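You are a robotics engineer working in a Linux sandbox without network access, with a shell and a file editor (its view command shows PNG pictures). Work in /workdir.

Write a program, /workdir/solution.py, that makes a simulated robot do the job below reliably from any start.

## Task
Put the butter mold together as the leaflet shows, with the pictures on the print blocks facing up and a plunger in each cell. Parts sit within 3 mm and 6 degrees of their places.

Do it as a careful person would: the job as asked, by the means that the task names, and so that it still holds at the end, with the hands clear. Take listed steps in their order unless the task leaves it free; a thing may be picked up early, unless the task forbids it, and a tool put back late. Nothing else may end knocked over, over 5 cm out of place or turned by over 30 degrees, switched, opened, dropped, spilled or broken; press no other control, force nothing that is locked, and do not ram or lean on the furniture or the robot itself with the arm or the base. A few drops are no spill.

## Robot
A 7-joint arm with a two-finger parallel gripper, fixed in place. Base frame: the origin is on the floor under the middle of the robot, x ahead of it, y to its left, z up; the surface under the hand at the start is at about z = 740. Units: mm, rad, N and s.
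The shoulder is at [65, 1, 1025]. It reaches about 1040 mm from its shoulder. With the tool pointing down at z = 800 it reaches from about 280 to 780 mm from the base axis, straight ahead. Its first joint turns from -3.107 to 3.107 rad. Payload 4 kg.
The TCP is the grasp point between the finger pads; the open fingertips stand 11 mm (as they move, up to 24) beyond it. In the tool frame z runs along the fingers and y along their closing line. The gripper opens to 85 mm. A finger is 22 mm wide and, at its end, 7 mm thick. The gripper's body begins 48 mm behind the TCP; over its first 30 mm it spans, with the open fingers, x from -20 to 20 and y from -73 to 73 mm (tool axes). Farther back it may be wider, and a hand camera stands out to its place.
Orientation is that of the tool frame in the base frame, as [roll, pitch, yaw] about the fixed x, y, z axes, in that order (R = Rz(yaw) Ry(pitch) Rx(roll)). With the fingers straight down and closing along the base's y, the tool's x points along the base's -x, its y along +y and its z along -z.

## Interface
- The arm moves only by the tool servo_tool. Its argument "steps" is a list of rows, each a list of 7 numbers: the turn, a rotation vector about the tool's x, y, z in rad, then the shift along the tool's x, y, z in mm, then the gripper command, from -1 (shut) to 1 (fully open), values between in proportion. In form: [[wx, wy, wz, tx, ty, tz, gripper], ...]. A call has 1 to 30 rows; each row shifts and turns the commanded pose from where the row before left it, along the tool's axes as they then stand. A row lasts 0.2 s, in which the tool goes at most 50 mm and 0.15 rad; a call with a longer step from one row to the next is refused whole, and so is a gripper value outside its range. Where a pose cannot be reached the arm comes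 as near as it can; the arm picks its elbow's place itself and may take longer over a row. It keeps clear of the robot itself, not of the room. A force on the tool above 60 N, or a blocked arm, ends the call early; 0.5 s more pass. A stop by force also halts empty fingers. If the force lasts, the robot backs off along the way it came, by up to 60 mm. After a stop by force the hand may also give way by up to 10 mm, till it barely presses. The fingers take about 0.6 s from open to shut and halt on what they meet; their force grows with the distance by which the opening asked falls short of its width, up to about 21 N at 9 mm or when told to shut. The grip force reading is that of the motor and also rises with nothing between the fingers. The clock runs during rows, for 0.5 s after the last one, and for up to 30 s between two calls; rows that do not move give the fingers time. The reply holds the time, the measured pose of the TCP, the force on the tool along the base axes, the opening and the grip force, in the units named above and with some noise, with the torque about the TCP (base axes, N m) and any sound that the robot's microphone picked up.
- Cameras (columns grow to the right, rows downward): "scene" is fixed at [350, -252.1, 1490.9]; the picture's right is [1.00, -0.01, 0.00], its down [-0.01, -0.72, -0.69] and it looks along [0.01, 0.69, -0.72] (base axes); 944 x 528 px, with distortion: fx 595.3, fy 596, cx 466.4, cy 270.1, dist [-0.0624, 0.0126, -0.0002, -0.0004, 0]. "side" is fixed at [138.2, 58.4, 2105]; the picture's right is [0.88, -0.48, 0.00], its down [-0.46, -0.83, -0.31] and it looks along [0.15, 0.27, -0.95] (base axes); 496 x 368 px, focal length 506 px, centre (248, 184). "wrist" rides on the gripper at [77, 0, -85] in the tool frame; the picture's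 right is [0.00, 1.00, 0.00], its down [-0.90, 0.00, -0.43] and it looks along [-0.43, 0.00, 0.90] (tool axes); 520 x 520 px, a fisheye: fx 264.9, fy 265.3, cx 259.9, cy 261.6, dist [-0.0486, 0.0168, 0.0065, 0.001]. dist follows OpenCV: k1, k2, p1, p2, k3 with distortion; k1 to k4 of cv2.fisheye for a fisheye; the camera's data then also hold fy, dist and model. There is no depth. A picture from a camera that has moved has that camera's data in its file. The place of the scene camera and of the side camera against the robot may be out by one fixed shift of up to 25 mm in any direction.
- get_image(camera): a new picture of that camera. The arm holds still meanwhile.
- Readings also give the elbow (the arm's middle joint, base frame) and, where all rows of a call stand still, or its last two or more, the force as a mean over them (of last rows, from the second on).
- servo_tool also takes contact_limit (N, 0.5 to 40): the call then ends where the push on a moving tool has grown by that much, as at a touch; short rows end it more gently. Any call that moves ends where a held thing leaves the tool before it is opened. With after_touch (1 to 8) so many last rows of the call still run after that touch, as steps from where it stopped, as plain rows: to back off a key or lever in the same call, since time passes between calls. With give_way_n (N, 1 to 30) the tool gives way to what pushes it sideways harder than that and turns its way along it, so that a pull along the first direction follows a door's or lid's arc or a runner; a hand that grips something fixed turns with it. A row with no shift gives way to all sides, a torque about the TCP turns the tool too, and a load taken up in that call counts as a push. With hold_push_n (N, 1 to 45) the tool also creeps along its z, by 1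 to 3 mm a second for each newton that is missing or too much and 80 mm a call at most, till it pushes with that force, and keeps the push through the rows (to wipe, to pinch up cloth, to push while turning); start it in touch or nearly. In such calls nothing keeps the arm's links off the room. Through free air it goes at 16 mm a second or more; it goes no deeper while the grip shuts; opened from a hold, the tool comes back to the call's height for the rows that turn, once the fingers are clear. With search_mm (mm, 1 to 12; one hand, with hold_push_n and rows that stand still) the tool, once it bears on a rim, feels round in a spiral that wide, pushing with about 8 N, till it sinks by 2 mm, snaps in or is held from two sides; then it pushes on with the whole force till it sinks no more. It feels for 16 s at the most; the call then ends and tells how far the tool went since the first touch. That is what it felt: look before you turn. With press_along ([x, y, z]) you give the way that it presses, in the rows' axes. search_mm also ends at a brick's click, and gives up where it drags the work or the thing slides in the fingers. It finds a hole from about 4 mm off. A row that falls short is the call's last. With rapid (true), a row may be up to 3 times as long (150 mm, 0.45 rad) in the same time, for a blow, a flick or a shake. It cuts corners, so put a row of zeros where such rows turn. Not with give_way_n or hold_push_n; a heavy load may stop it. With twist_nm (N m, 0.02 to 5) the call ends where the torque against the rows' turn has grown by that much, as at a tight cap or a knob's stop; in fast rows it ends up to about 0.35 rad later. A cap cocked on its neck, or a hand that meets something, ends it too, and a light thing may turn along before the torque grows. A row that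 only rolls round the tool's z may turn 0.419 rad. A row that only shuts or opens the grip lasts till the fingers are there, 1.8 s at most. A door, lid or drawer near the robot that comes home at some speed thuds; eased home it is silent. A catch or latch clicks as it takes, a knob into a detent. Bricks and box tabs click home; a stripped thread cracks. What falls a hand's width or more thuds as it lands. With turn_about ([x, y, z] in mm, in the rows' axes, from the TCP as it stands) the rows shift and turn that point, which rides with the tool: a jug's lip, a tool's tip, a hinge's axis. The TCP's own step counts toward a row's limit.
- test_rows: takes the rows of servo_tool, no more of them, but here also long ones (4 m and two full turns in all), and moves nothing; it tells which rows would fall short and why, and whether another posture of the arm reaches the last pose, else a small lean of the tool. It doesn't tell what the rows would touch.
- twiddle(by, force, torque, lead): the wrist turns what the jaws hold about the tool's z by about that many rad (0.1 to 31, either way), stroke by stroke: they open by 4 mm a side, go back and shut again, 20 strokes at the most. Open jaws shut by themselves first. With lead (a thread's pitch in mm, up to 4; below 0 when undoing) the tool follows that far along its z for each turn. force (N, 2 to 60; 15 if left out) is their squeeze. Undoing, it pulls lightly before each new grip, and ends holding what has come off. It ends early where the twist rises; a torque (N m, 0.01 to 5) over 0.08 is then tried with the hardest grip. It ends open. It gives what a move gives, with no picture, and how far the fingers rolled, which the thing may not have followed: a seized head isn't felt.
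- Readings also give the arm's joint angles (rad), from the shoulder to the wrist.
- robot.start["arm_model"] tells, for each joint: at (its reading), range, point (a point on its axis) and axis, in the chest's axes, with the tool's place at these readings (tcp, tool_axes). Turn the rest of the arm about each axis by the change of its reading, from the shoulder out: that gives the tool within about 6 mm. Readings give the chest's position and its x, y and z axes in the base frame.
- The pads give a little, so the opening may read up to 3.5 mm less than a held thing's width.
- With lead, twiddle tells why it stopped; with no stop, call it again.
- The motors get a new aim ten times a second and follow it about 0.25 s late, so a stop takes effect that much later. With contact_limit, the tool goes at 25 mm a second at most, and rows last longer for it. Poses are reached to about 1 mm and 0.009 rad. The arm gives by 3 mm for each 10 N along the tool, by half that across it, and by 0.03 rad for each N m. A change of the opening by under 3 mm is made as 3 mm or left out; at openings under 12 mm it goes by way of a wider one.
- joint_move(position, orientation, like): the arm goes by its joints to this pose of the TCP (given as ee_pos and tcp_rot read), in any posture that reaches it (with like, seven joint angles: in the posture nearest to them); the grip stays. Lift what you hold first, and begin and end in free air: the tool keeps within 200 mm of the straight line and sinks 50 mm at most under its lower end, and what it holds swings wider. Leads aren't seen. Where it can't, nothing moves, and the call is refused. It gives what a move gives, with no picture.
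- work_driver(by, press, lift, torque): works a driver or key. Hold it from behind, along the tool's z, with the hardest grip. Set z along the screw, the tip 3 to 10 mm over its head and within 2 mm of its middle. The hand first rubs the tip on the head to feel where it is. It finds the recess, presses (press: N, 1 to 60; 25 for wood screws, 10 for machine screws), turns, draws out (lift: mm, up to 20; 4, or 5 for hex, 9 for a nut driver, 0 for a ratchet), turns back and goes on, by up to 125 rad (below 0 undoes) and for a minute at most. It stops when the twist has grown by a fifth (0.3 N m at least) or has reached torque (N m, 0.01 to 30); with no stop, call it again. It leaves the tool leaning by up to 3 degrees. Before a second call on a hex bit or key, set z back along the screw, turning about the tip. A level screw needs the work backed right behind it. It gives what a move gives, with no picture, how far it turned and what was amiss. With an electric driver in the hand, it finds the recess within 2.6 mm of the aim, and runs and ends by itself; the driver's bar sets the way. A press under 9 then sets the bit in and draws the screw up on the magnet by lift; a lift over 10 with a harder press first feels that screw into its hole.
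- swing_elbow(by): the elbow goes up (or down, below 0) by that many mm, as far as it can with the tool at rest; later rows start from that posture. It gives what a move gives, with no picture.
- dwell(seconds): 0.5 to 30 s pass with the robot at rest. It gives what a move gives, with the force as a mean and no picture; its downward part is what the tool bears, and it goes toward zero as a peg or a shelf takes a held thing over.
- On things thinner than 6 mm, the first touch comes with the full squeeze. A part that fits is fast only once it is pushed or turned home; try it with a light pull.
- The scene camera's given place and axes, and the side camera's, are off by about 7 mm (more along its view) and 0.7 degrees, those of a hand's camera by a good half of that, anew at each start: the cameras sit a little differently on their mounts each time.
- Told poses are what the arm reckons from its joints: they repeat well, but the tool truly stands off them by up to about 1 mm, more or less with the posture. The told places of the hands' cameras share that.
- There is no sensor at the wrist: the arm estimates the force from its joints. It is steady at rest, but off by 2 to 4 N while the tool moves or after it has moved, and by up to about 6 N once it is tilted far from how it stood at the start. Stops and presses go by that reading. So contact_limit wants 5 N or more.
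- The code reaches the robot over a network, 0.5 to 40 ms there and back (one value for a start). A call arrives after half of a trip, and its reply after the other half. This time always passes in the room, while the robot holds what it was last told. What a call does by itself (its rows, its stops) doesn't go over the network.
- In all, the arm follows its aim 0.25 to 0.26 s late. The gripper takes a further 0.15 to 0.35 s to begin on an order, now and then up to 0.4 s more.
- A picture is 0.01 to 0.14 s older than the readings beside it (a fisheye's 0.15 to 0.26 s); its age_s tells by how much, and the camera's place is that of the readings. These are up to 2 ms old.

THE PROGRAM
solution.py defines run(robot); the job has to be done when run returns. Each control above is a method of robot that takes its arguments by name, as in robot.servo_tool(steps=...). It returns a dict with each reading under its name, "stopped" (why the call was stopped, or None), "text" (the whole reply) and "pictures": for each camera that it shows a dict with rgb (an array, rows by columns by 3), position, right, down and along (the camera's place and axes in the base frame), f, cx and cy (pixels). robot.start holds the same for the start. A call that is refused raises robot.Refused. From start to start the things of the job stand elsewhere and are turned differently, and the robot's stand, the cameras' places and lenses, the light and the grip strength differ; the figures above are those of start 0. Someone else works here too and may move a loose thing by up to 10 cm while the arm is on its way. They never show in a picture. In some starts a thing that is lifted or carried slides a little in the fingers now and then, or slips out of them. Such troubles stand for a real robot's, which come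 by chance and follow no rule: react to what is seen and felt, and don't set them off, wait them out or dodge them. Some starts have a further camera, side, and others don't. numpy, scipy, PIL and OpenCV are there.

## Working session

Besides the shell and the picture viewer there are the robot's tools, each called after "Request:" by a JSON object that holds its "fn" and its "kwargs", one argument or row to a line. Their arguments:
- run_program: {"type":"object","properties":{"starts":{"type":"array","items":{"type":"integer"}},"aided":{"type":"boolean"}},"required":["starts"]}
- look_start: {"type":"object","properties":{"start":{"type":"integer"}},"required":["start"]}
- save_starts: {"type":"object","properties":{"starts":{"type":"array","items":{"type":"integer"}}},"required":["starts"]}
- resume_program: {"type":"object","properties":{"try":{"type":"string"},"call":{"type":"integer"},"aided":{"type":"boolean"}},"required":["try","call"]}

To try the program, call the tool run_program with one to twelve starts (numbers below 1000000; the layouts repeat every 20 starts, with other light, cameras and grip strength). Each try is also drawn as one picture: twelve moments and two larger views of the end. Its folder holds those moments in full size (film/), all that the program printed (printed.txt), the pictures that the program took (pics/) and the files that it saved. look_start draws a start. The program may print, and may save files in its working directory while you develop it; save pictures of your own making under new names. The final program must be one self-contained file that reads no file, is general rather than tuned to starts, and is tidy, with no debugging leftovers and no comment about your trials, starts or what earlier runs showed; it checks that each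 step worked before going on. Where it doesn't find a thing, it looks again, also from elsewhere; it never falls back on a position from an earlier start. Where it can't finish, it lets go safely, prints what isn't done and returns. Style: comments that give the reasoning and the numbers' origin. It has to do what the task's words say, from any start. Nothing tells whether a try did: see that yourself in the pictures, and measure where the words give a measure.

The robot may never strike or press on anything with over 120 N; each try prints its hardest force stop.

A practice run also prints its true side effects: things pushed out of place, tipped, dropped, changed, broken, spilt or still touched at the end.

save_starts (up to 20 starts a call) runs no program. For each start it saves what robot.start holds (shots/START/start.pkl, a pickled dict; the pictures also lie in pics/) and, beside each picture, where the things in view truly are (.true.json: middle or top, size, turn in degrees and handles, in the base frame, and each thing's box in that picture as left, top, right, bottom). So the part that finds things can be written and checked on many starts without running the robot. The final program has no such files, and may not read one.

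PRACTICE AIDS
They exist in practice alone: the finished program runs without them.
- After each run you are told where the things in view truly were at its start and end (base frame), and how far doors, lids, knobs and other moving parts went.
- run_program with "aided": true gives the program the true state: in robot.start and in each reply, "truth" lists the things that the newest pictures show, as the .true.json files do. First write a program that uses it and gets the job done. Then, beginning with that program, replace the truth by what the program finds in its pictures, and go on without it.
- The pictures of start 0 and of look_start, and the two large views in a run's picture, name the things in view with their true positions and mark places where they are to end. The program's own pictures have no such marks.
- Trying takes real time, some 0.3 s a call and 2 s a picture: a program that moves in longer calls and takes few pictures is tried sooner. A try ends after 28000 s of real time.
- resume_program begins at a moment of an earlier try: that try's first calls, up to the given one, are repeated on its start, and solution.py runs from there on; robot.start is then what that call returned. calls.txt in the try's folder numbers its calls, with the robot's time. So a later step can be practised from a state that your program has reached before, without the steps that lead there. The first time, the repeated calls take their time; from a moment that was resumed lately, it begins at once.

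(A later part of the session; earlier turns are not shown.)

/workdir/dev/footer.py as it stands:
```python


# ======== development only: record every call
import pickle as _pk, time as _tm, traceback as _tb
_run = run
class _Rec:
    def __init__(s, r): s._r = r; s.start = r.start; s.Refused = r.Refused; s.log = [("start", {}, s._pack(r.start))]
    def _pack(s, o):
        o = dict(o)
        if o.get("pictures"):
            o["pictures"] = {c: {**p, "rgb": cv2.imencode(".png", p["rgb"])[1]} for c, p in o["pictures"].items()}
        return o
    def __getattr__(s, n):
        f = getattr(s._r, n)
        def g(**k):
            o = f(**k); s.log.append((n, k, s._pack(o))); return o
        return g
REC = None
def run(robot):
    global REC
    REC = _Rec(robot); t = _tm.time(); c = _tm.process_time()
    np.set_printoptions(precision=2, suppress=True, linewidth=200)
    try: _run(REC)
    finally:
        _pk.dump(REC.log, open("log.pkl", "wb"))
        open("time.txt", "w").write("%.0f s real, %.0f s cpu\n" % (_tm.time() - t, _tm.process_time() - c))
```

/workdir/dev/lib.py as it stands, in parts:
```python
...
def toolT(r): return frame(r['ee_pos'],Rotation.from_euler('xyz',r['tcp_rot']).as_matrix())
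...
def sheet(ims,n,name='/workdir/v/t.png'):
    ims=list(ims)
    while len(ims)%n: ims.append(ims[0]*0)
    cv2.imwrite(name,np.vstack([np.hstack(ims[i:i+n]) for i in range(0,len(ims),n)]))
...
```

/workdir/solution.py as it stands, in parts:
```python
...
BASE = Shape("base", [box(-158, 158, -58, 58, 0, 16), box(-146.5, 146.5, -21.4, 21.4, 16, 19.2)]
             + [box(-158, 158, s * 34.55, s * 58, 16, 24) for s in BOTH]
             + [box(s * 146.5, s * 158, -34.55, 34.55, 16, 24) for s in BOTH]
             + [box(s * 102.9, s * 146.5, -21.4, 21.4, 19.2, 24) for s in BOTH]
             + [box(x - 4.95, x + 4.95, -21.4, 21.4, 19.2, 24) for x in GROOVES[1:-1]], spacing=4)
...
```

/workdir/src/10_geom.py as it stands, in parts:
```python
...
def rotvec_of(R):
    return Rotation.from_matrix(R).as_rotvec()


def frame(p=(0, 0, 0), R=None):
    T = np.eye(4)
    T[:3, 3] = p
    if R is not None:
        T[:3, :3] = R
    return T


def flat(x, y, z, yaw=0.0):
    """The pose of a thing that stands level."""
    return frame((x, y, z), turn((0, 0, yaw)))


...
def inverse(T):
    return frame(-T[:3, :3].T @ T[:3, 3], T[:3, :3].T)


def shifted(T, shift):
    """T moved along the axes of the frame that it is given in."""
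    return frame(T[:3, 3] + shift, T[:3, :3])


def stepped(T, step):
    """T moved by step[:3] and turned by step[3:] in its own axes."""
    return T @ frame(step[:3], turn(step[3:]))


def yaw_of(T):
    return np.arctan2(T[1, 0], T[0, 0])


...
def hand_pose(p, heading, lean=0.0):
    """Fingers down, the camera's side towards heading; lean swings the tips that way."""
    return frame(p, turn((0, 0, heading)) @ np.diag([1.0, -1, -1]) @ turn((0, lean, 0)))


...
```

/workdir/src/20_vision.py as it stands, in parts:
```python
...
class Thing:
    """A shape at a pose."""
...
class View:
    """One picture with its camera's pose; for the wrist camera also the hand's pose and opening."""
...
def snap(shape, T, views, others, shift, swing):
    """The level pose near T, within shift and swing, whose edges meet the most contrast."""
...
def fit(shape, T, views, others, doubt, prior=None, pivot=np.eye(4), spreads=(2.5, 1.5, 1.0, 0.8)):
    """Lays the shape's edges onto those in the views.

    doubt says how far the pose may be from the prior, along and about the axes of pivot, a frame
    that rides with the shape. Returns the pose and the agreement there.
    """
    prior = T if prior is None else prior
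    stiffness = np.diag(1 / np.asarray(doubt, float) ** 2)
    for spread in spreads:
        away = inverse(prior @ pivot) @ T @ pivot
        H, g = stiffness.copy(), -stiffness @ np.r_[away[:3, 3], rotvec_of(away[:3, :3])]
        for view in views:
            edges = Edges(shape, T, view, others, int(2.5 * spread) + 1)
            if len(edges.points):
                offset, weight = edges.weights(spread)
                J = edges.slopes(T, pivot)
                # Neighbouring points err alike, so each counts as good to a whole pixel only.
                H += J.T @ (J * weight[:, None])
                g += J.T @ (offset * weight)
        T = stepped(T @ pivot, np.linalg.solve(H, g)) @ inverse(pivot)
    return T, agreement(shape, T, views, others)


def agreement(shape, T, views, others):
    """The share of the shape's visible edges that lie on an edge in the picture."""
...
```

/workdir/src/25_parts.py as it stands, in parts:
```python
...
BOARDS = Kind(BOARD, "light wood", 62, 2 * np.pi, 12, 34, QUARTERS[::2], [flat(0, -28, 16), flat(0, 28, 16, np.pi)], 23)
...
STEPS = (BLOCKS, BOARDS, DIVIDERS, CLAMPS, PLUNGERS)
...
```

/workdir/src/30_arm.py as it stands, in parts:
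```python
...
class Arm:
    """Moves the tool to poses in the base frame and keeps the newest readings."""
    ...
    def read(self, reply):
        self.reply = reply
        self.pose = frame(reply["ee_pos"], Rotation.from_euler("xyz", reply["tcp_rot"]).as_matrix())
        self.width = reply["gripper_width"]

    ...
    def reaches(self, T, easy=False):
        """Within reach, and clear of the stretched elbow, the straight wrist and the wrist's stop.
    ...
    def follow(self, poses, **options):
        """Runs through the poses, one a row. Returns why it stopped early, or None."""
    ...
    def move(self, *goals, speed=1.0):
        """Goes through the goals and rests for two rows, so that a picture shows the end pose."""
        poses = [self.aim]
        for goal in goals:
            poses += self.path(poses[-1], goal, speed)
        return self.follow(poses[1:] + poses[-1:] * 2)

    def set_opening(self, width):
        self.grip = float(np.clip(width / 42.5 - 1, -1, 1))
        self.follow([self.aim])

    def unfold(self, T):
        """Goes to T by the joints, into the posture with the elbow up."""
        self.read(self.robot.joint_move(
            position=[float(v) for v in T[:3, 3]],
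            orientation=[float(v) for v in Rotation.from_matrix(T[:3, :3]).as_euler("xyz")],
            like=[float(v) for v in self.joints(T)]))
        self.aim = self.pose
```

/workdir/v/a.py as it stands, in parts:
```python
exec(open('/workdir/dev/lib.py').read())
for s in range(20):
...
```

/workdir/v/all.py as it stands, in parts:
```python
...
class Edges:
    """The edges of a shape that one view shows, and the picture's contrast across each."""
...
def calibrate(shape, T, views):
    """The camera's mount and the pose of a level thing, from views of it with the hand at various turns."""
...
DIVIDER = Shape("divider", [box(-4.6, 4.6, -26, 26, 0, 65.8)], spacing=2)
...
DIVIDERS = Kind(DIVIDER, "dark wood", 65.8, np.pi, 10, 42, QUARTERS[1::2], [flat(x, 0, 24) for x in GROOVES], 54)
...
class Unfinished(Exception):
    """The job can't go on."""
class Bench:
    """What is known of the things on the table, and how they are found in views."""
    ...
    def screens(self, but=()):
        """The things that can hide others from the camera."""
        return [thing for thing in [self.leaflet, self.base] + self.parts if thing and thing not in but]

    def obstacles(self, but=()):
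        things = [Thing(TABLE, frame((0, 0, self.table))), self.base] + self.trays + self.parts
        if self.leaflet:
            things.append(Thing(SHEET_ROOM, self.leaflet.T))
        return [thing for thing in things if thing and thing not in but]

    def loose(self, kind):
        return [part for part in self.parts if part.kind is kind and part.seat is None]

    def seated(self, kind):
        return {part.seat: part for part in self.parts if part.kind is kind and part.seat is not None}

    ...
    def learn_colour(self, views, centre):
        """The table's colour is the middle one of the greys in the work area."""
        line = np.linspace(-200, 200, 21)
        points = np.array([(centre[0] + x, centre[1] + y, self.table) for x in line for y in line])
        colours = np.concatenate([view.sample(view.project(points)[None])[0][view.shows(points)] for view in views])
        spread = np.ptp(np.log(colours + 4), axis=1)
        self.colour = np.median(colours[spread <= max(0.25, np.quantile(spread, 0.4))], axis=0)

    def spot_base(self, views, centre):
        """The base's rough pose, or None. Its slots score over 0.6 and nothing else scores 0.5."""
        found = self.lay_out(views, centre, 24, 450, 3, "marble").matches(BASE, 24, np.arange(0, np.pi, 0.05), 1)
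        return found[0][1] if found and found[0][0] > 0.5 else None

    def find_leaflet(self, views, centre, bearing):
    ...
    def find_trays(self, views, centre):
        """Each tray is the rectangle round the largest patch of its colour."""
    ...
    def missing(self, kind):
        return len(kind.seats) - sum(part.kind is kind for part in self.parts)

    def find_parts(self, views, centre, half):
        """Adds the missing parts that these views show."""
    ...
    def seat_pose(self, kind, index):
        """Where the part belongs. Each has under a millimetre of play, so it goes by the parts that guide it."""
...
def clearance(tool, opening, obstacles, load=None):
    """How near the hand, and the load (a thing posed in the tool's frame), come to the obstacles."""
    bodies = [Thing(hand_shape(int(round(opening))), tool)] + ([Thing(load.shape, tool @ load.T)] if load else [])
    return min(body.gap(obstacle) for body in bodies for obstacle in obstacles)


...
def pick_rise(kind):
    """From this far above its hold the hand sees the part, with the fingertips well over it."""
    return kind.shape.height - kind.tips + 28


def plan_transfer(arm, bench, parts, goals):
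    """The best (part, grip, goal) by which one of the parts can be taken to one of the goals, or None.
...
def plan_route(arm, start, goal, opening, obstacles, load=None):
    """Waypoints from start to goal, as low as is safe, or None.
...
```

View /workdir/v/t.png

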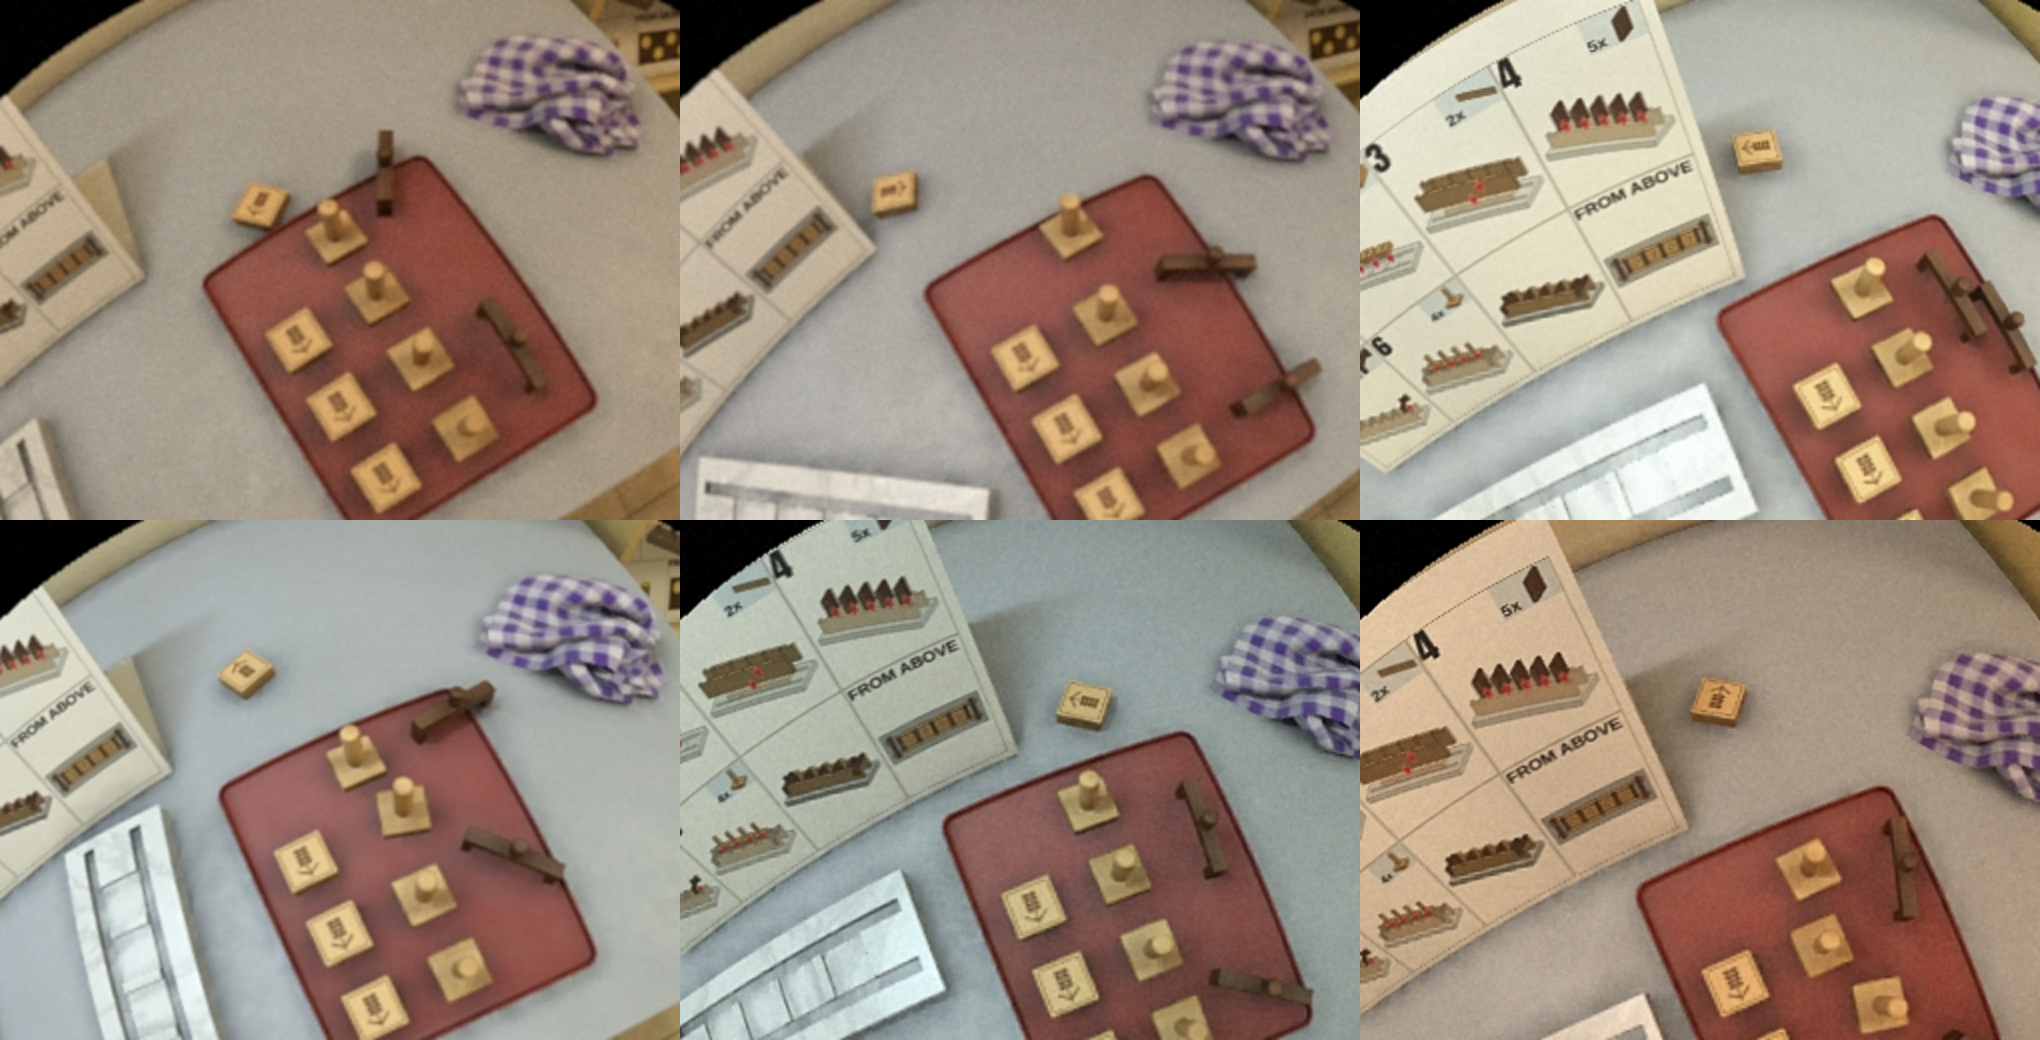

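```bash
cd /workdir && cat > src/60_job.py <<'E'


# ---------------------------------------------------------------- the job

def parts_of(T):
    """T as a shift and a rotation vector."""
    return np.r_[T[:3, 3], rotvec_of(T[:3, :3])]


class Job:
    def __init__(self, robot):
        self.robot, self.arm = robot, Arm(robot)
        self.bench = Bench(TABLE_HEIGHT)
        self.mount = MOUNT
        # The part between the fingers, its grip, and its pose in the tool frame.
        self.held = self.grip = self.in_hand = None

    # ---- moving and looking

    def look(self):
        picture = self.robot.get_image(camera="wrist")["pictures"]["wrist"]
        return View(picture, self.arm.pose @ self.mount, self.arm.pose, self.arm.width)

    def travel(self, goal):
        load = Thing(self.held.shape, self.in_hand) if self.held else None
        route = plan_route(self.arm, self.arm.aim, goal, self.arm.width, self.bench.obstacles(but=[self.held]), load)
        if route is None:
            raise Unfinished("there is no safe way for the hand")
        stop = self.arm.move(*route)
        if stop:
            print("   travel stop:", stop, self.arm.reply["joint angles"])  #DBG
        return stop

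    def look_at(self, target, height, swing=0.0, lean=0.0, back=0.0):
        """A view with the TCP this high over the table and back from the target, the camera turned by swing.

        The hand stays nearer to the robot, or higher, where reach or room ask for it.
        """
        bearing = self.arm.bearing(target)
        outward, heading = (np.array([np.cos(a), np.sin(a), 0]) for a in (bearing, bearing + swing))
        for higher, nearer in sorted(itertools.product(range(0, 200, 30), range(-200, 400, 15)),
                                     key=lambda step: step[0] + abs(step[1])):
            p = np.r_[target[:2], self.bench.table + height + higher] - back * heading - nearer * outward
            T = hand_pose(p, self.arm.bearing(p) + swing, lean)
            if self.arm.reaches(T) and clearance(T, self.arm.width, self.bench.obstacles()) > 20:
                self.travel(T)
                return self.look()
        raise Unfinished("there is no place to look from")

    # ---- finding things

    def overview(self, bearing):
        """Three views from above the leaflet's top (270 mm), which together show a metre of the table."""
        views = []
        for b in bearing + np.array([0, -0.45, 0.45]):
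            self.travel(self.high_pose(b))
            views.append(self.look())
        return views

    def high_pose(self, bearing):
        p = self.arm.shoulder + 430 * np.array([np.cos(bearing), np.sin(bearing), 0])
        return hand_pose((p[0], p[1], self.bench.table + 350), bearing, 0.35)

    def find_bench(self):
        """Finds base, leaflet and trays, and the wrist camera's true mount."""
        arm, bench = self.arm, self.bench
        # The scene camera is aimed at the work, so the search begins where its axis meets the table.
        scene = self.robot.start["pictures"]["scene"]
        eye, along = np.array(scene["position"]), np.array(scene["along"])
        first = arm.bearing(eye + along * (bench.table - eye[2]) / along[2])
        arm.move(shifted(arm.pose, max(bench.table + 350 - arm.pose[2, 3], 0) * UP))
        arm.unfold(self.high_pose(first))
        for bearing in first + np.array([0, 0.3, -0.3, 0.7, -0.7]):
            views = self.overview(bearing)
            centre = arm.shoulder + 560 * np.array([np.cos(bearing), np.sin(bearing), 0])
            bench.learn_colour(views, centre)
            T = bench.spot_base(views, centre)
            if T is None:
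                continue
            bench.base = Thing(BASE, T)
            if not bench.find_leaflet(views, T[:3, 3], arm.bearing(T[:3, 3])):
                continue
            # Turns and leans of the hand tell the mount's error apart from the base's place.
            close = [self.look_at(T[:3, 3], *pose) for pose in (
                (160, -2.6, 0, 40), (150, -1.3, -0.25, 80), (140, -1.3, 0.45, -20), (100, 0.4, 0, 20),
                (140, 1.3, 0.45, -20), (160, 2.6, 0, 40), (200, 0, 0, 40))]
            self.mount, bench.base.T = calibrate(BASE, T, views + close)
            bench.table = bench.base.T[2, 3]
            print("base", bench.base.T[:3, 3], np.degrees(yaw_of(bench.base.T)), "mount", self.mount[:3, 3] - MOUNT[:3, 3], np.array([agreement(BASE, bench.base.T, [view], ()) for view in close]))  #DBG
            if (min(agreement(BASE, bench.base.T, [view], ()) for view in close) > 0.7
                    and bench.find_leaflet(views + close[-1:], T[:3, 3], arm.bearing(T[:3, 3]))
                    and bench.find_trays(views, T[:3, 3])):
                return
        raise Unfinished("the base, the leaflet or a tray was not found")

    def survey(self, centre, half=330):
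        """Looks round a place from four sides and takes in the missing parts there."""
        views = [self.look_at(centre, *pose) for pose in (
            (220, 0, 0.25, 60), (210, 1.4), (210, 0, 0, 90), (210, -1.4))]
        self.bench.find_parts(views, centre, half)

    def find_all_parts(self):
        for tray in self.bench.trays:
            self.survey(tray.T[:3, 3])
        print("missing", [self.bench.missing(kind) for kind in STEPS])  #DBG

    # ---- taking

    def refit(self, part, views):
        """Measures a standing part anew. Returns whether it is still about where it was."""
        others = self.bench.screens(but=[part])
        T = snap(part.shape, part.T, views, others, 4, 4 / part.shape.half.max())
        T, agreed = fit(part.shape, T, views, others, (3, 3, 1 if len(views) > 1 else 0.3, 0.003, 0.003, 0.05))
        print("   refit", parts_of(inverse(part.T) @ T) * MR, round(agreed, 2))  #DBG
        if agreed > 0.55:
            part.T = T
        return agreed > 0.55

    def take(self, part, grip):
        arm, kind = self.arm, part.kind
        rise = pick_rise(kind)
        arm.set_opening(kind.width + PICK_ROOM)
        self.travel(shifted(part.T @ grip.tool, rise * UP))
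        above = self.look()
        if not self.refit(part, [above]):
            return False
        hold = part.T @ grip.tool
        arm.move(shifted(hold, (rise - 20) * UP))
        if arm.press(hold, 8) or not self.refit(part, [above, self.look()]):
            arm.move(shifted(arm.aim, rise * UP))
            return False
        if np.linalg.norm((part.T @ grip.tool - arm.pose)[:3, 3]) > 1:
            arm.move(part.T @ grip.tool)
        # The pads square the part up across the closing line; along it, it stays as it stood.
        offset = parts_of(inverse(arm.pose @ inverse(grip.tool) @ grip.pads) @ part.T @ grip.pads)
        print("   offset", offset * MR)  #DBG
        offset *= (1, 0, 1, 0, 1, bool(kind.shape.peg))
        arm.set_opening(0)
        print("   width", arm.width, arm.reply["grip_force"], arm.reply["force"])  #DBG
        if not kind.width - 4.5 < arm.width < kind.width + 2:
            arm.set_opening(kind.width + PICK_ROOM)
            arm.move(shifted(arm.aim, rise * UP))
            return False
        self.held, self.grip = part, grip
        self.in_hand = stepped(inverse(grip.tool) @ grip.pads, offset) @ inverse(grip.pads)
        arm.move(shifted(arm.aim, 20 * UP), speed=0.4)
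        return True

    # ---- putting in

    def measure_in_hand(self, view):
        """Measures how the part sits between the pads. It can slide along them, but not across."""
        part, pads = self.held, self.grip.pads
        before = view.tool @ self.in_hand
        doubt = (1.0, 0.3, 1.5, 0.004, 0.02, 0.03 if part.shape.peg else 0.004)
        T, agreed = fit(part.shape, before, [view], self.bench.screens(but=[part]), doubt, pivot=pads,
                        spreads=(4, 2.5, 1.5, 1.0, 0.8))
        print("   in hand", parts_of(inverse(before @ pads) @ T @ pads) * MR, round(agreed, 2), "width", self.arm.width)  #DBG
        self.in_hand = inverse(view.tool) @ T
        return agreed > 0.5

    def check_base(self, view):
        bench = self.bench
        others = bench.screens(but=[bench.base, self.held])
        if self.held:
            others.append(Thing(self.held.shape, view.tool @ self.in_hand))
        T, agreed = fit(BASE, bench.base.T, [view], others, (1, 1, 0.01, 1e-4, 1e-4, 0.005))
        print("   base", parts_of(inverse(bench.base.T) @ T) * MR, round(agreed, 2))  #DBG
        return agreed > 0.5

    def insert(self, index, symmetry):
        arm, bench, part = self.arm, self.bench, self.held
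        kind = part.kind
        for attempt in range(4):
            seat = bench.seat_pose(kind, index) @ symmetry
            hover = shifted(seat @ inverse(self.in_hand), (kind.entry + HOVER) * UP)
            self.travel(hover) if attempt == 0 else arm.move(hover)
            view = self.look()
            self.measure_in_hand(view)
            self.check_base(view)
            goal = seat @ inverse(self.in_hand)
            if kind is BOARDS:
                # A board passes the blocks, which may stand out a little, 2 mm further out.
                outward = -2 * seat[:3, 1]
                arm.move(shifted(goal, outward + (kind.entry + 3) * UP))
                arm.press(shifted(goal, outward + 12 * UP), 8)
                arm.move(shifted(goal, 11 * UP))
            else:
                arm.move(shifted(goal, (kind.entry + 3) * UP))
            print("   before", parts_of(inverse(seat) @ arm.pose @ self.in_hand) * MR)  #DBG
            stop = arm.press(shifted(goal, -3 * UP), 8)
            miss = parts_of(inverse(seat) @ arm.pose @ self.in_hand)
            print("   after ", miss * MR, stop, np.array(arm.reply["force"]))  #DBG
            if miss[2] < 2:
                break
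        else:
            raise Unfinished("a %s does not go in" % kind.name)
        part.T, part.seat = seat, index
        arm.set_opening(kind.width + RELEASE_ROOM)
        self.held = None
        arm.move(shifted(arm.aim, (kind.shape.height - kind.tips + 35) * UP), speed=0.5)
        view = self.look()
        T, agreed = fit(part.shape, part.T, [view], bench.screens(but=[part]), (2, 2, 0.2, 0.002, 0.002, 0.03))
        print("   placed", parts_of(inverse(bench.base.T @ kind.seats[index] @ symmetry) @ T) * MR, round(agreed, 2))  #DBG
        part.T = T

    def do_step(self, kind):
        bench = self.bench
        for _ in range(len(kind.seats) + 2):
            free = [i for i in range(len(kind.seats)) if i not in bench.seated(kind)]
            if not free:
                return
            turns = [flat(0, 0, 0, yaw) for yaw in np.arange(0, 6.28, kind.period)]
            goals = [((i, R), bench.seat_pose(kind, i) @ R) for i in free for R in turns]
            plan = plan_transfer(self.arm, bench, bench.loose(kind), goals)
            if plan is None:
                raise Unfinished("no hold")
            part, grip, (name, _) = plan
            print(kind.name, "to", name[0], "lean", grip.lean, "heading", round(grip.heading, 2), "t", self.arm.reply["time"], "call", len(REC.log))  #DBG
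            if self.take(part, grip):
                self.insert(*name)


TABLE_HEIGHT = 740.0
MR = np.array([1, 1, 1, 1000, 1000, 1000])  #DBG


def run(robot):
    job = Job(robot)
    try:
        job.find_bench()
        job.find_all_parts()
        for kind in STEPS:
            job.do_step(kind)
    except Unfinished as reason:
        print("Not done:", reason)
E
python3 - <<'E'
s=open('/workdir/src/30_arm.py').read()
s=s.replace('''    def set_opening(self, width):''','''    def press(self, goal, limit):
        """Goes slowly straight to goal, or until the push has grown by limit. Returns why it stopped, or None."""
        rows = int(np.linalg.norm(goal[:3, 3] - self.aim[:3, 3]) / 3) + 1
        step = parts_of(inverse(self.aim) @ goal)
        poses = [stepped(self.aim, step * u) for u in np.linspace(0, 1, rows + 1)[1:]]
        return self.follow(poses + poses[-1:], contact_limit=limit)

    def set_opening(self, width):''')
open('/workdir/src/30_arm.py','w').write(s)
s=open('/workdir/src/60_job.py').read()
d='''def parts_of(T):
    """T as a shift and a rotation vector."""
    return np.r_[T[:3, 3], rotvec_of(T[:3, :3])]


'''
open('/workdir/src/60_job.py','w').write(s.replace(d,''))
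s=open('/workdir/src/10_geom.py').read()
open('/workdir/src/10_geom.py','w').write(s.replace('def yaw_of(',d+'def yaw_of('))
s=open('/workdir/src/20_vision.py').read()
open('/workdir/src/20_vision.py','w').write(s.replace('np.r_[away[:3, 3], rotvec_of(away[:3, :3])]','parts_of(away)'))
s=open('/workdir/dev/footer.py').read()
s=s.replace('''    try: _run(REC)
    finally:
''','''    import contextlib
    try:
        with open("dbg.txt", "w") as f, contextlib.redirect_stdout(f): _run(REC)
    finally:
        print("".join(open("dbg.txt").readlines()[-2:]))
''').replace("precision=2","precision=1")
open('/workdir/dev/footer.py','w').write(s)
E
cat > dev/build.sh <<'E'
#!/bin/sh
cd /workdir && cat src/*.py dev/footer.py > solution.py && python3 -m py_compile solution.py
E
chmod +x dev/build.sh && dev/build.sh
```

```text
(no output)
```

Request:
{"fn": "run_program", "kwargs": {
  "starts": [4]
}}

```text
start 4: the program ran to its end; ended at 312 s after 164 calls; force stops 0; side effects: mold divider1 is still touched; picture: runs/008_start4/film.png
truly, at the start (base frame, mm): marble mold base middle [561.0, -32.0, 752.0], turned -90.0 degrees; print block middle [363.0, -265.0, 754.0], turned -90.0 degrees; print block middle [433.0, -265.0, 754.0], turned -90.0 degrees; print block middle [503.0, -265.0, 754.0], turned -90.0 degrees; print block middle [651.0, -264.0, 750.0], turned -154.0 degrees; grooved side board middle [466.0, 376.0, 775.0], turned 4.0 degrees; grooved side board middle [470.0, 316.0, 775.0], turned 4.0 degrees; mold divider middle [366.0, 229.0, 777.0], turned 4.0 degrees; mold divider middle [421.0, 233.0, 777.0], turned 4.0 degrees; mold divider middle [475.0, 236.0, 777.0], turned 4.0 degrees; mold divider middle [530.0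, 240.0, 777.0], turned 4.0 degrees; mold divider middle [585.0, 243.0, 777.0], turned 4.0 degrees; mold clamp middle [369.0, -401.0, 771.0], turned 71.0 degrees; mold clamp middle [588.0, -449.0, 769.0], turned 82.0 degrees; butter plunger middle [363.0, -343.0, 780.0], turned -90.0 degrees; butter plunger middle [467.0, -430.0, 780.0], turned -27.0 degrees
truly, at the end (base frame, mm): marble mold base middle [561.0, -32.0, 752.0], turned -90.0 degrees; print block middle [559.0, -5.0, 769.0], turned 0.0 degrees; print block middle [560.0, -60.0, 769.0], turned -90.0 degrees; print block middle [560.0, -113.0, 769.0], turned -90.0 degrees; print block middle [560.0, 48.0, 769.0], turned -89.0 degrees; grooved side board middle [465.0, 405.0, 759.0], turned 4.0 degrees; grooved side board middle [589.0, -32.0, 785.0], turned 90.0 degrees; mold divider middle [560.0, -140.0, 798.0], turned -90.0 degrees; mold divider middle [421.0, 233.0, 777.0], turned 4.0 degrees; mold divider middle [476.0, 236.0, 777.0], turned 4.0 degrees; mold divider middle [531.0, 240.0, 777.0], turned 4.0 degrees; mold divider middle [586.0, 243.0, 777.0], turned 4.0 degrees; mold clamp middle [369.0, -401.0, 771.0], turned 71.0 degrees; mold clamp middle [588.0, -449.0, 769.0], turned 82.0 degrees; butter plunger middle [363.0, -343.0, 780.0], turned -90.0 degrees; butter plunger middle [467.0, -430.0, 780.0], turned -27.0 degrees
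   after  [-0.6  0.6  6.8  3.4  4.1  2.5] stopped in row 21: the force on the tool changed by as much as was asked; the commanded pose now lies on the row's line, as far along as the tool got [-1.5  0.   0.2]
Not done: a divider does not go in
```

```bash
cd /workdir && cut -c1-170 runs/008_start4/dbg.txt | sed 's/stopped in row \([0-9]*\): the force.*/touch \1/' ; cat runs/008_start4/time.txt
```

```text
base [561.2 -31.6 739. ] 90.32136164349932 mount [-2.4  0.4  8. ] [1. 1. 1. 1. 1. 1. 1.]
missing [0, 0, 0, 0, 0]
block to 0 lean 0 heading 1.57 t 113.1 call 40
   refit [ 0.   0.5 -0.  -0.4 -0.   4.5] 0.8
   refit [-0.  -0.2 -0.4 -0.6  0.   1.2] 0.73
   offset [ 1.5 -0.9 -1.9  0.5 -5.   1.1]
   width 42.5 22.9 [-0.4, 0.6, 0.6]
   in hand [-0.5 -0.  -0.5  0.1  1.2  0.1] 0.85 width 42.5
   base [-0.   0.  -0.   0.   0.   0.2] 0.99
   before [-0.5 -1.3  8.4 -5.2  0.5  1.7]
   after  [-0.8 -0.9 -0.7 -1.2 -1.5 -0.3] None [ 0.7 -0.3  3. ]
   placed [-0.6 -0.5 -0.   0.  -0.   5.4] 0.79
block to 1 lean 0 heading 1.57 t 144.9 call 57
   refit [ 0.1  0.5 -0.  -0.3 -0.  -5.2] 0.79
   refit [ 0.  -0.3 -0.4 -0.2  0.  -3.2] 0.77
   offset [ 1.  -1.4 -1.4 -0.7 -2.  -0.5]
   width 42.8 22.7 [-1.0, -0.1, -0.6]
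   in hand [-0.1 -0.1 -0.8 -0.1  3.6 -0.3] 0.85 width 42.8
   base [ 0.1 -0.1 -0.   0.   0.   0.2] 0.99
   before [-1.2 -1.5  8.3 -6.6 -1.7  1.3]
   after  [-0.6 -1.2 -0.8 -5.6 -1.6  1.3] None [-0.6  0.3  3.1]
   placed [-0.6 -0.5  0.  -0.1  0.   2.4] 0.97
block to 3 lean 0 heading 0.0 t 164.7 call 73
   refit [ 1.1 -0.  -0.1  0.  -0.  11.3] 0.97
   refit [-0.4 -0.2 -0.8  0.   0.9 -3.8] 0.95
   offset [ 1.5  0.9 -2.1  5.1 -0.8  0.8]
   width 42.5 23.0 [0.9, 0.2, -0.5]
   in hand [ 0.3  0.  -0.6  0.5  5.   0.8] 0.93 width 42.5
   base [ 0.2  0.  -0.  -0.   0.   0.5] 0.99
   before [-1.2  0.6  7.8 -1.1  7.2  0.4]
   after  [-1.2  0.7 -1.3 -3.1  6.2  0.4] None [-1.2 -0.3  2.1]
   placed [-0.4  0.4  0.  -0.  -0.   6.2] 0.73
block to 2 lean 0 heading 0.0 t 186.8 call 89
   refit [ 0.1 -0.1 -0.   0.  -0.4  5. ] 0.91
   refit [-0.4 -0.1 -0.7 -0.  -0.8 -4.8] 0.86
   offset [ 1.5  1.  -1.4  4.3  1.  -2.9]
   width 42.5 23.5 [-0.4, -1.2, 0.0]
   in hand [ -0.8  -0.1  -0.8  -0.1 -26.   -0.4] 0.9 width 42.5
   base [-0.2 -0.1 -0.   0.   0.  -0.8] 0.98
   before [-1.4  1.6  8.6 -0.7  3.  -3.8]
   after  [-0.9  1.3 -1.5  0.3  1.  -4.8] None [-0.4 -1.3  2.3]
   placed [ 0.5  0.1  0.  -0.   0.1 -5.3] 0.64
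board to 1 lean 0 heading 0.0 t 210.9 call 105
   refit [-0.1 -0.3 -0.  -0.1  0.2 -0.2] 0.98
   refit [ 0.1  0.   0.  -0.2  0.3  0.4] 0.96
   offset [0.9 0.5 2.2 7.5 0.4 1.1]
   width 12.1 22.4 [0.1, 0.2, -0.2]
   travel stop: stopped in row 4: the held thing left the tool; the commanded pose is now the measured one [0.531, 0.742, -0.387, 1.328, 0.281, 1.121, -0.894]
   in hand [-0.  -0.  -0.   0.   0.5 -0.4] 0.01 width 0.0
   base [-0.3  1.1  0.  -0.  -0.   3.5] 0.66
   before [-0.2  0.1 10.5  0.6  0.8  4.8]
   after  [ 0.2 -0.1 -3.1  0.6  0.8  4.8] None [ 1.1 -0.1 -0.5]
   placed [-0.1  0.2 -0.  -0.   0.  -2.9] 0.43
board to 0 lean 0 heading 0.0 t 238.8 call 123
   refit [ 0.2 -0.5 -0.   0.1  0.1  0.1] 0.95
   refit [ 0.2  0.1 -0.3  0.2  0.6  0.7] 0.97
   offset [-0.1 -0.4  0.3  0.8  2.2 -1.5]
   width 12.1 22.7 [0.3, 0.6, 0.3]
   in hand [ 0.2 -0.1  0.  -0.2 -3.3 -2.1] 0.86 width 12.1
   base [ 0.   0.1 -0.  -0.   0.   0.2] 0.94
   before [ 0.1  0.3 10.6 -1.8 -1.1 -2.5]
   after  [ 0.  -0.2 -1.5 -1.8 -1.1 -2.5] None [ 0.2 -0.1  2.3]
   placed [-0.4 -0.1 -0.   0.1 -0.  -1.2] 0.88
divider to 0 lean 0 heading 1.57 t 266.5 call 140
   refit [ 1.3 -0.8  0.  -0.   0.  31.1] 0.75
   refit [ 0.  -0.   0.3 -0.1  0.2 -0.4] 0.69
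   offset [-0.3  0.2  0.8  3.1  3.9 -0.6]
   width 9.9 23.1 [0.1, 0.2, 0.5]
   in hand [ 0.5 -0.1  0.  -0.1 -4.5 -0.2] 0.78 width 9.9
   base [-0.1  0.   0.  -0.  -0.   0.4] 1.0
   before [-0.9  0.3 56.4  6.6 -0.8 -6.5]
   after  [-0.9 -0.   7.5  6.6  1.4 -4.5] touch 20
   in hand [ 0.3 -0.1 -0.1 -0.  -0.7 -0.3] 0.8 width 9.9
   base [ 0.   0.   0.  -0.  -0.   0.3] 1.0
   before [ 0.5  0.1 56.1 -5.8 -0.6  1.2]
   after  [ 0.2  0.1  7.5 -5.8 -0.6  1.2] touch 20
   in hand [ 0.3  0.  -0.3 -0.2 -1.1  0.2] 0.79 width 9.9
   base [ 0.1  0.2  0.   0.  -0.   0.2] 1.0
   before [ 0.1 -0.  56.8 -0.7 -2.   2.4]
   after  [ 0.4 -1.1  7.1 -0.7 -2.   2.4] touch 20
   in hand [ 0.3  0.  -0.3  0.9 -4.1  0.1] 0.89 width 9.9
   base [ 0.1  0.2  0.   0.  -0.   0.5] 1.0
   before [-0.5  0.9 56.4  4.4  4.1  2.5]
   after  [-0.6  0.6  6.8  3.4  4.1  2.5] touch 21
Not done: a divider does not go in
168 s real, 42 s cpu
```

View /workdir/runs/008_start4/film.png

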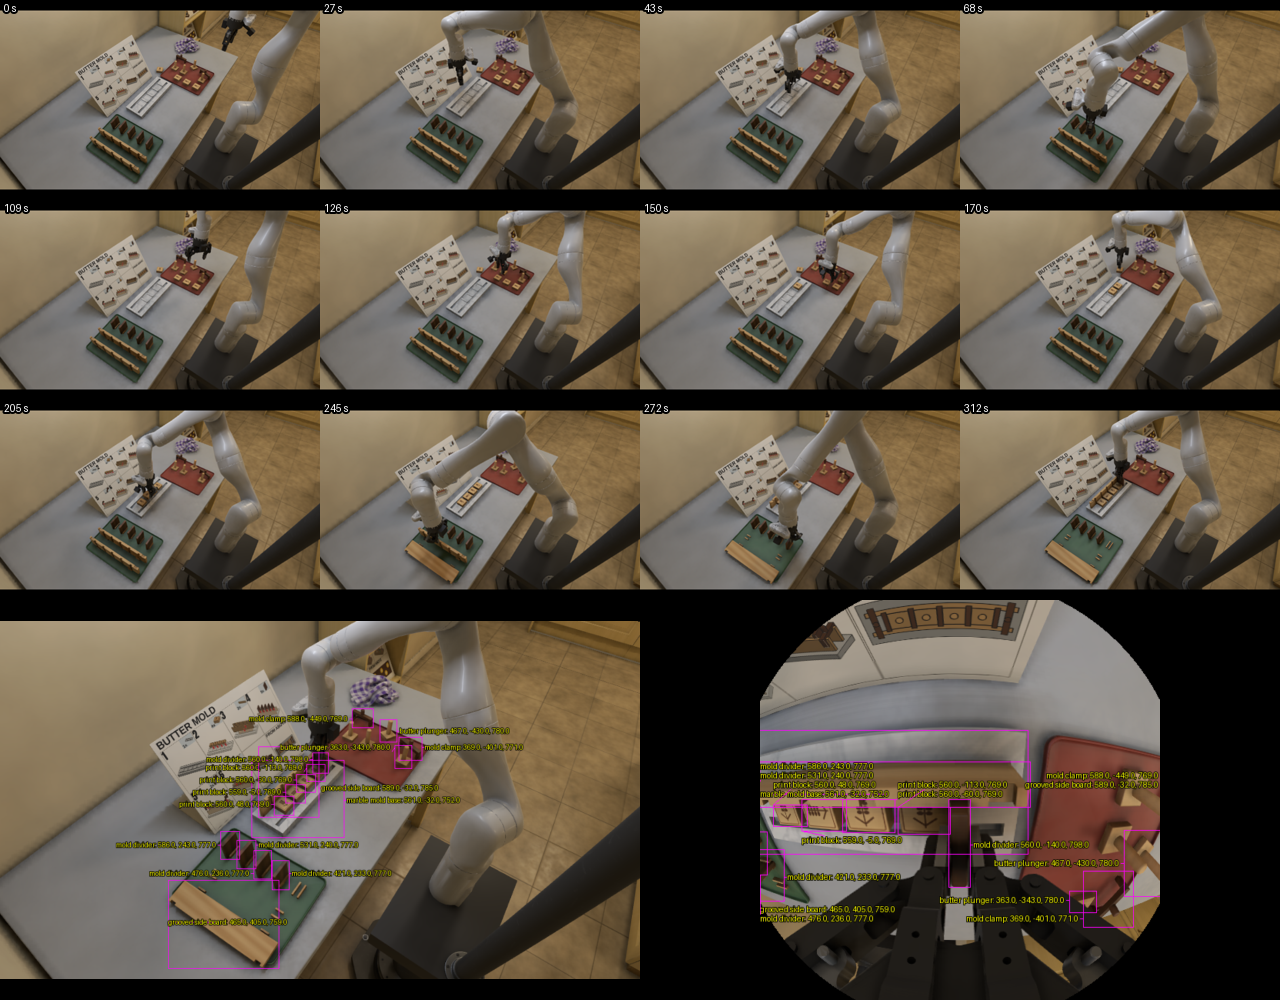

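```bash
cd /workdir && cat > dev/calls.py <<'E'
exec(open('/workdir/dev/lib.py').read())
L=pickle.load(open(f'/workdir/runs/{sys.argv[1]}/log.pkl','rb'))
for i in range(int(sys.argv[2]),min(len(L),int(sys.argv[3])+1)):
    n,k,o=L[i]
    if 'ee_pos' in o: print(i,n,len(k.get('steps',[])),{a:b for a,b in k.items() if a!='steps'},'t',o['time'],o['ee_pos'],'w',o['gripper_width'],'F',o['force'],(o['stopped'] or '')[:50])
    else: print(i,n)
E
cat > dev/pics.py <<'E'
exec(open('/workdir/dev/lib.py').read())
L=pickle.load(open(f'/workdir/runs/{sys.argv[1]}/log.pkl','rb')); ims=[]; k=float(sys.argv[2])
for i in map(int,sys.argv[3:]):
    while L[i][0]!='get_image': i+=1
    im=cv2.resize(cv2.imdecode(list(L[i][2]['pictures'].values())[0]['rgb'],1)[:,:,::-1],None,fx=k,fy=k,interpolation=cv2.INTER_CUBIC); cv2.putText(im,str(i),(5,25),0,0.8,(255,255,255),2); ims.append(im)
sheet(ims,min(len(ims),max(1,int(1700/520/k))))
E
python3 dev/calls.py 008_start4 108 116; python3 dev/calls.py 008_start4 146 170; python3 dev/pics.py 008_start4 1.4 110 127 150 162; python3 -c "
import pickle
L=pickle.load(open('runs/008_start4/log.pkl','rb')); print(L[-1][2]['text'])"
```

```text
108 servo_tool 3 {} t 217.8 [466.1, 375.6, 836.7] w 23.6 F [0.2, 0.5, -0.2] 
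109 servo_tool 14 {'contact_limit': 8} t 221.1 [465.6, 375.9, 799.9] w 23.6 F [-0.2, -0.4, 0.1] 
110 get_image
111 servo_tool 3 {} t 222.4 [465.7, 376.0, 800.1] w 23.6 F [-0.2, -0.4, 0.1] 
112 servo_tool 1 {} t 223.6 [465.6, 376.2, 800.1] w 12.1 F [0.1, 0.2, -0.2] 
113 servo_tool 4 {} t 224.9 [465.9, 376.2, 820.4] w 12.1 F [0.1, 0.5, -2.5] 
114 servo_tool 25 {} t 226.7 [466.8, 375.1, 893.5] w 0.0 F [0.3, -0.8, -0.1] stopped in row 4: the held thing left the tool; th
115 get_image
116 servo_tool 20 {} t 231.4 [531.4, -31.3, 837.0] w 0.0 F [0.8, 0.3, 0.5] 
146 servo_tool 3 {} t 276.5 [366.3, 229.3, 807.1] w 22.3 F [0.6, 0.4, 0.7] 
147 servo_tool 1 {} t 277.8 [366.1, 229.3, 806.9] w 9.9 F [0.1, 0.2, 0.5] 
148 servo_tool 4 {} t 279.1 [365.9, 229.5, 827.2] w 9.9 F [0.6, -0.2, -1.0] 
149 servo_tool 24 {} t 284.6 [561.7, -139.3, 892.5] w 9.9 F [0.2, 0.6, -0.6] 
150 get_image
151 servo_tool 3 {} t 285.8 [561.4, -138.7, 885.0] w 9.9 F [-0.5, 0.6, -0.4] 
152 servo_tool 22 {'contact_limit': 8} t 290.3 [561.1, -138.9, 836.1] w 9.9 F [-0.4, 2.0, 1.2] stopped in row 20: the force on the tool changed b
153 servo_tool 4 {} t 291.6 [562.3, -139.9, 892.6] w 9.9 F [0.2, -0.9, -1.2] 
154 get_image
155 servo_tool 3 {} t 292.9 [561.8, -140.1, 884.8] w 9.9 F [0.0, -0.4, -1.4] 
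156 servo_tool 22 {'contact_limit': 8} t 297.4 [561.8, -139.8, 836.2] w 9.9 F [0.0, -0.5, 0.1] stopped in row 20: the force on the tool changed b
157 servo_tool 4 {} t 298.7 [560.9, -139.5, 892.7] w 9.9 F [0.6, -0.5, -1.4] 
158 get_image
159 servo_tool 3 {} t 299.9 [561.0, -139.6, 885.8] w 9.9 F [0.4, -0.2, 0.2] 
160 servo_tool 22 {'contact_limit': 8} t 304.5 [559.9, -139.9, 836.1] w 9.9 F [0.4, 1.4, 0.8] stopped in row 20: the force on the tool changed b
161 servo_tool 4 {} t 305.8 [562.0, -139.1, 892.6] w 9.9 F [0.3, -0.3, -1.0] 
162 get_image
163 servo_tool 3 {} t 307.1 [561.4, -139.5, 885.7] w 9.9 F [0.4, -1.0, 0.1] 
164 servo_tool 22 {'contact_limit': 8} t 311.7 [561.1, -139.4, 836.1] w 9.9 F [-1.5, 0.0, 0.2] stopped in row 21: the force on the tool changed b
time: 311.7
ee_pos: [561.1, -139.4, 836.1]
tcp_rot: [-3.138, 0.003, 0.0]
force: [-1.5, 0.0, 0.2]
ft_torque: [0.02, -0.27, 0.04]
gripper_width: 9.9
grip_force: 22.8
joint angles: [-0.456, 0.744, -0.304, 1.522, 0.255, 0.918, 0.07]
elbow: [312.1, -130.1, 1336.2]
joints allow a turn about the tool's z of: [4.014, -3.491]
chest position: [0.1, -0.1, 1024.8]
chest axes: [[1.0, 0.0, 0.0], [0.0, 1.0, 0.0], [0.0, 0.0, 1.0]]
stopped in row 21: the force on the tool changed by as much as was asked; the commanded pose now lies on the row's line, as far along as the tool got
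```

View /workdir/v/t.png

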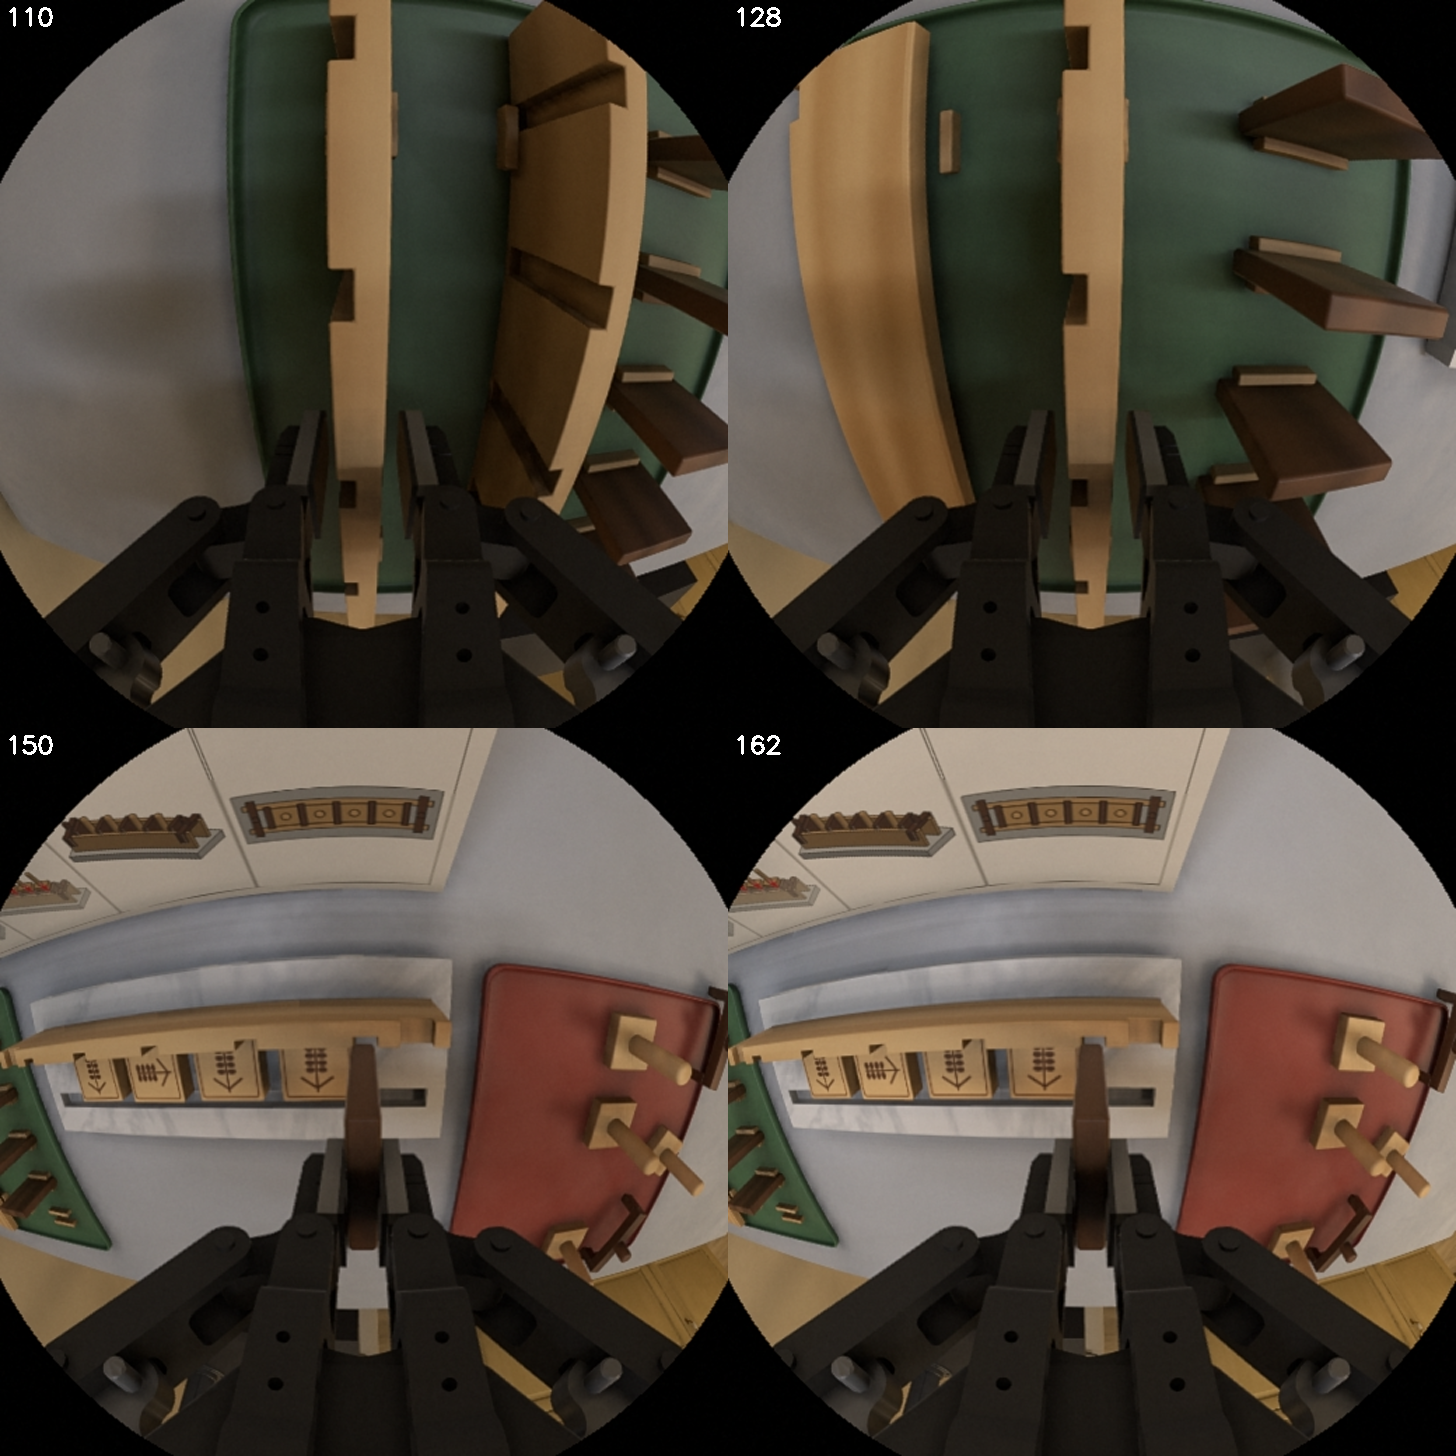

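```bash
cd /workdir && cat >> dev/lib.py <<'E'
def draw(view,items,others=(),k=3,crop=None):
    im=cv2.resize(view.rgb[:,:,::-1],None,fx=k,fy=k,interpolation=cv2.INTER_CUBIC); P=[]
    for i,(sh,T) in enumerate(items):
        e=Edges(sh,T,view,list(others)+[Thing(*x) for j,x in enumerate(items) if j!=i],3)
        for p,c in zip(e.pixels,e.crowded):
            cv2.circle(im,tuple(np.rint(((p+.5)*k-.5)*16).astype(int)),16,(255,255,0) if c else (255,0,255),-1,cv2.LINE_AA,4); P.append(p)
    if crop and P:
        c=(np.min(P,0)+np.max(P,0))/2*k; im=cv2.getRectSubPix(im,(crop,crop),tuple(np.rint(c)))
    return im
def views_of(run,mount):
    return {i:View(p,toolT(r)@mount,toolT(r),r['gripper_width']) for i,p,r in load(run)}
E
cat > v/a.py <<'E'
exec(open('/workdir/dev/lib.py').read())
mount=pickle.load(open('v/cal0.pkl','rb'))[4][1]
V=views_of('008_start4',mount); print([i for i in V if i>138])
g=DIVIDERS.grips[0]; G=inverse(g.tool); ims=[]
for i,dz in ((145,0),(150,0),(150,-7)):
    v=V[i]; T=shifted(v.tool@G,(0,0,dz+0.8)); v.rgb=np.clip(255*(v.rgb/255.)**0.6,0,255).astype(np.uint8); ims.append(draw(v,[(DIVIDER,T)],k=3,crop=600))
sheet(ims,3)
E
python3 v/a.py
```

```text
[139, 142, 145, 150, 154, 158, 162]
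```

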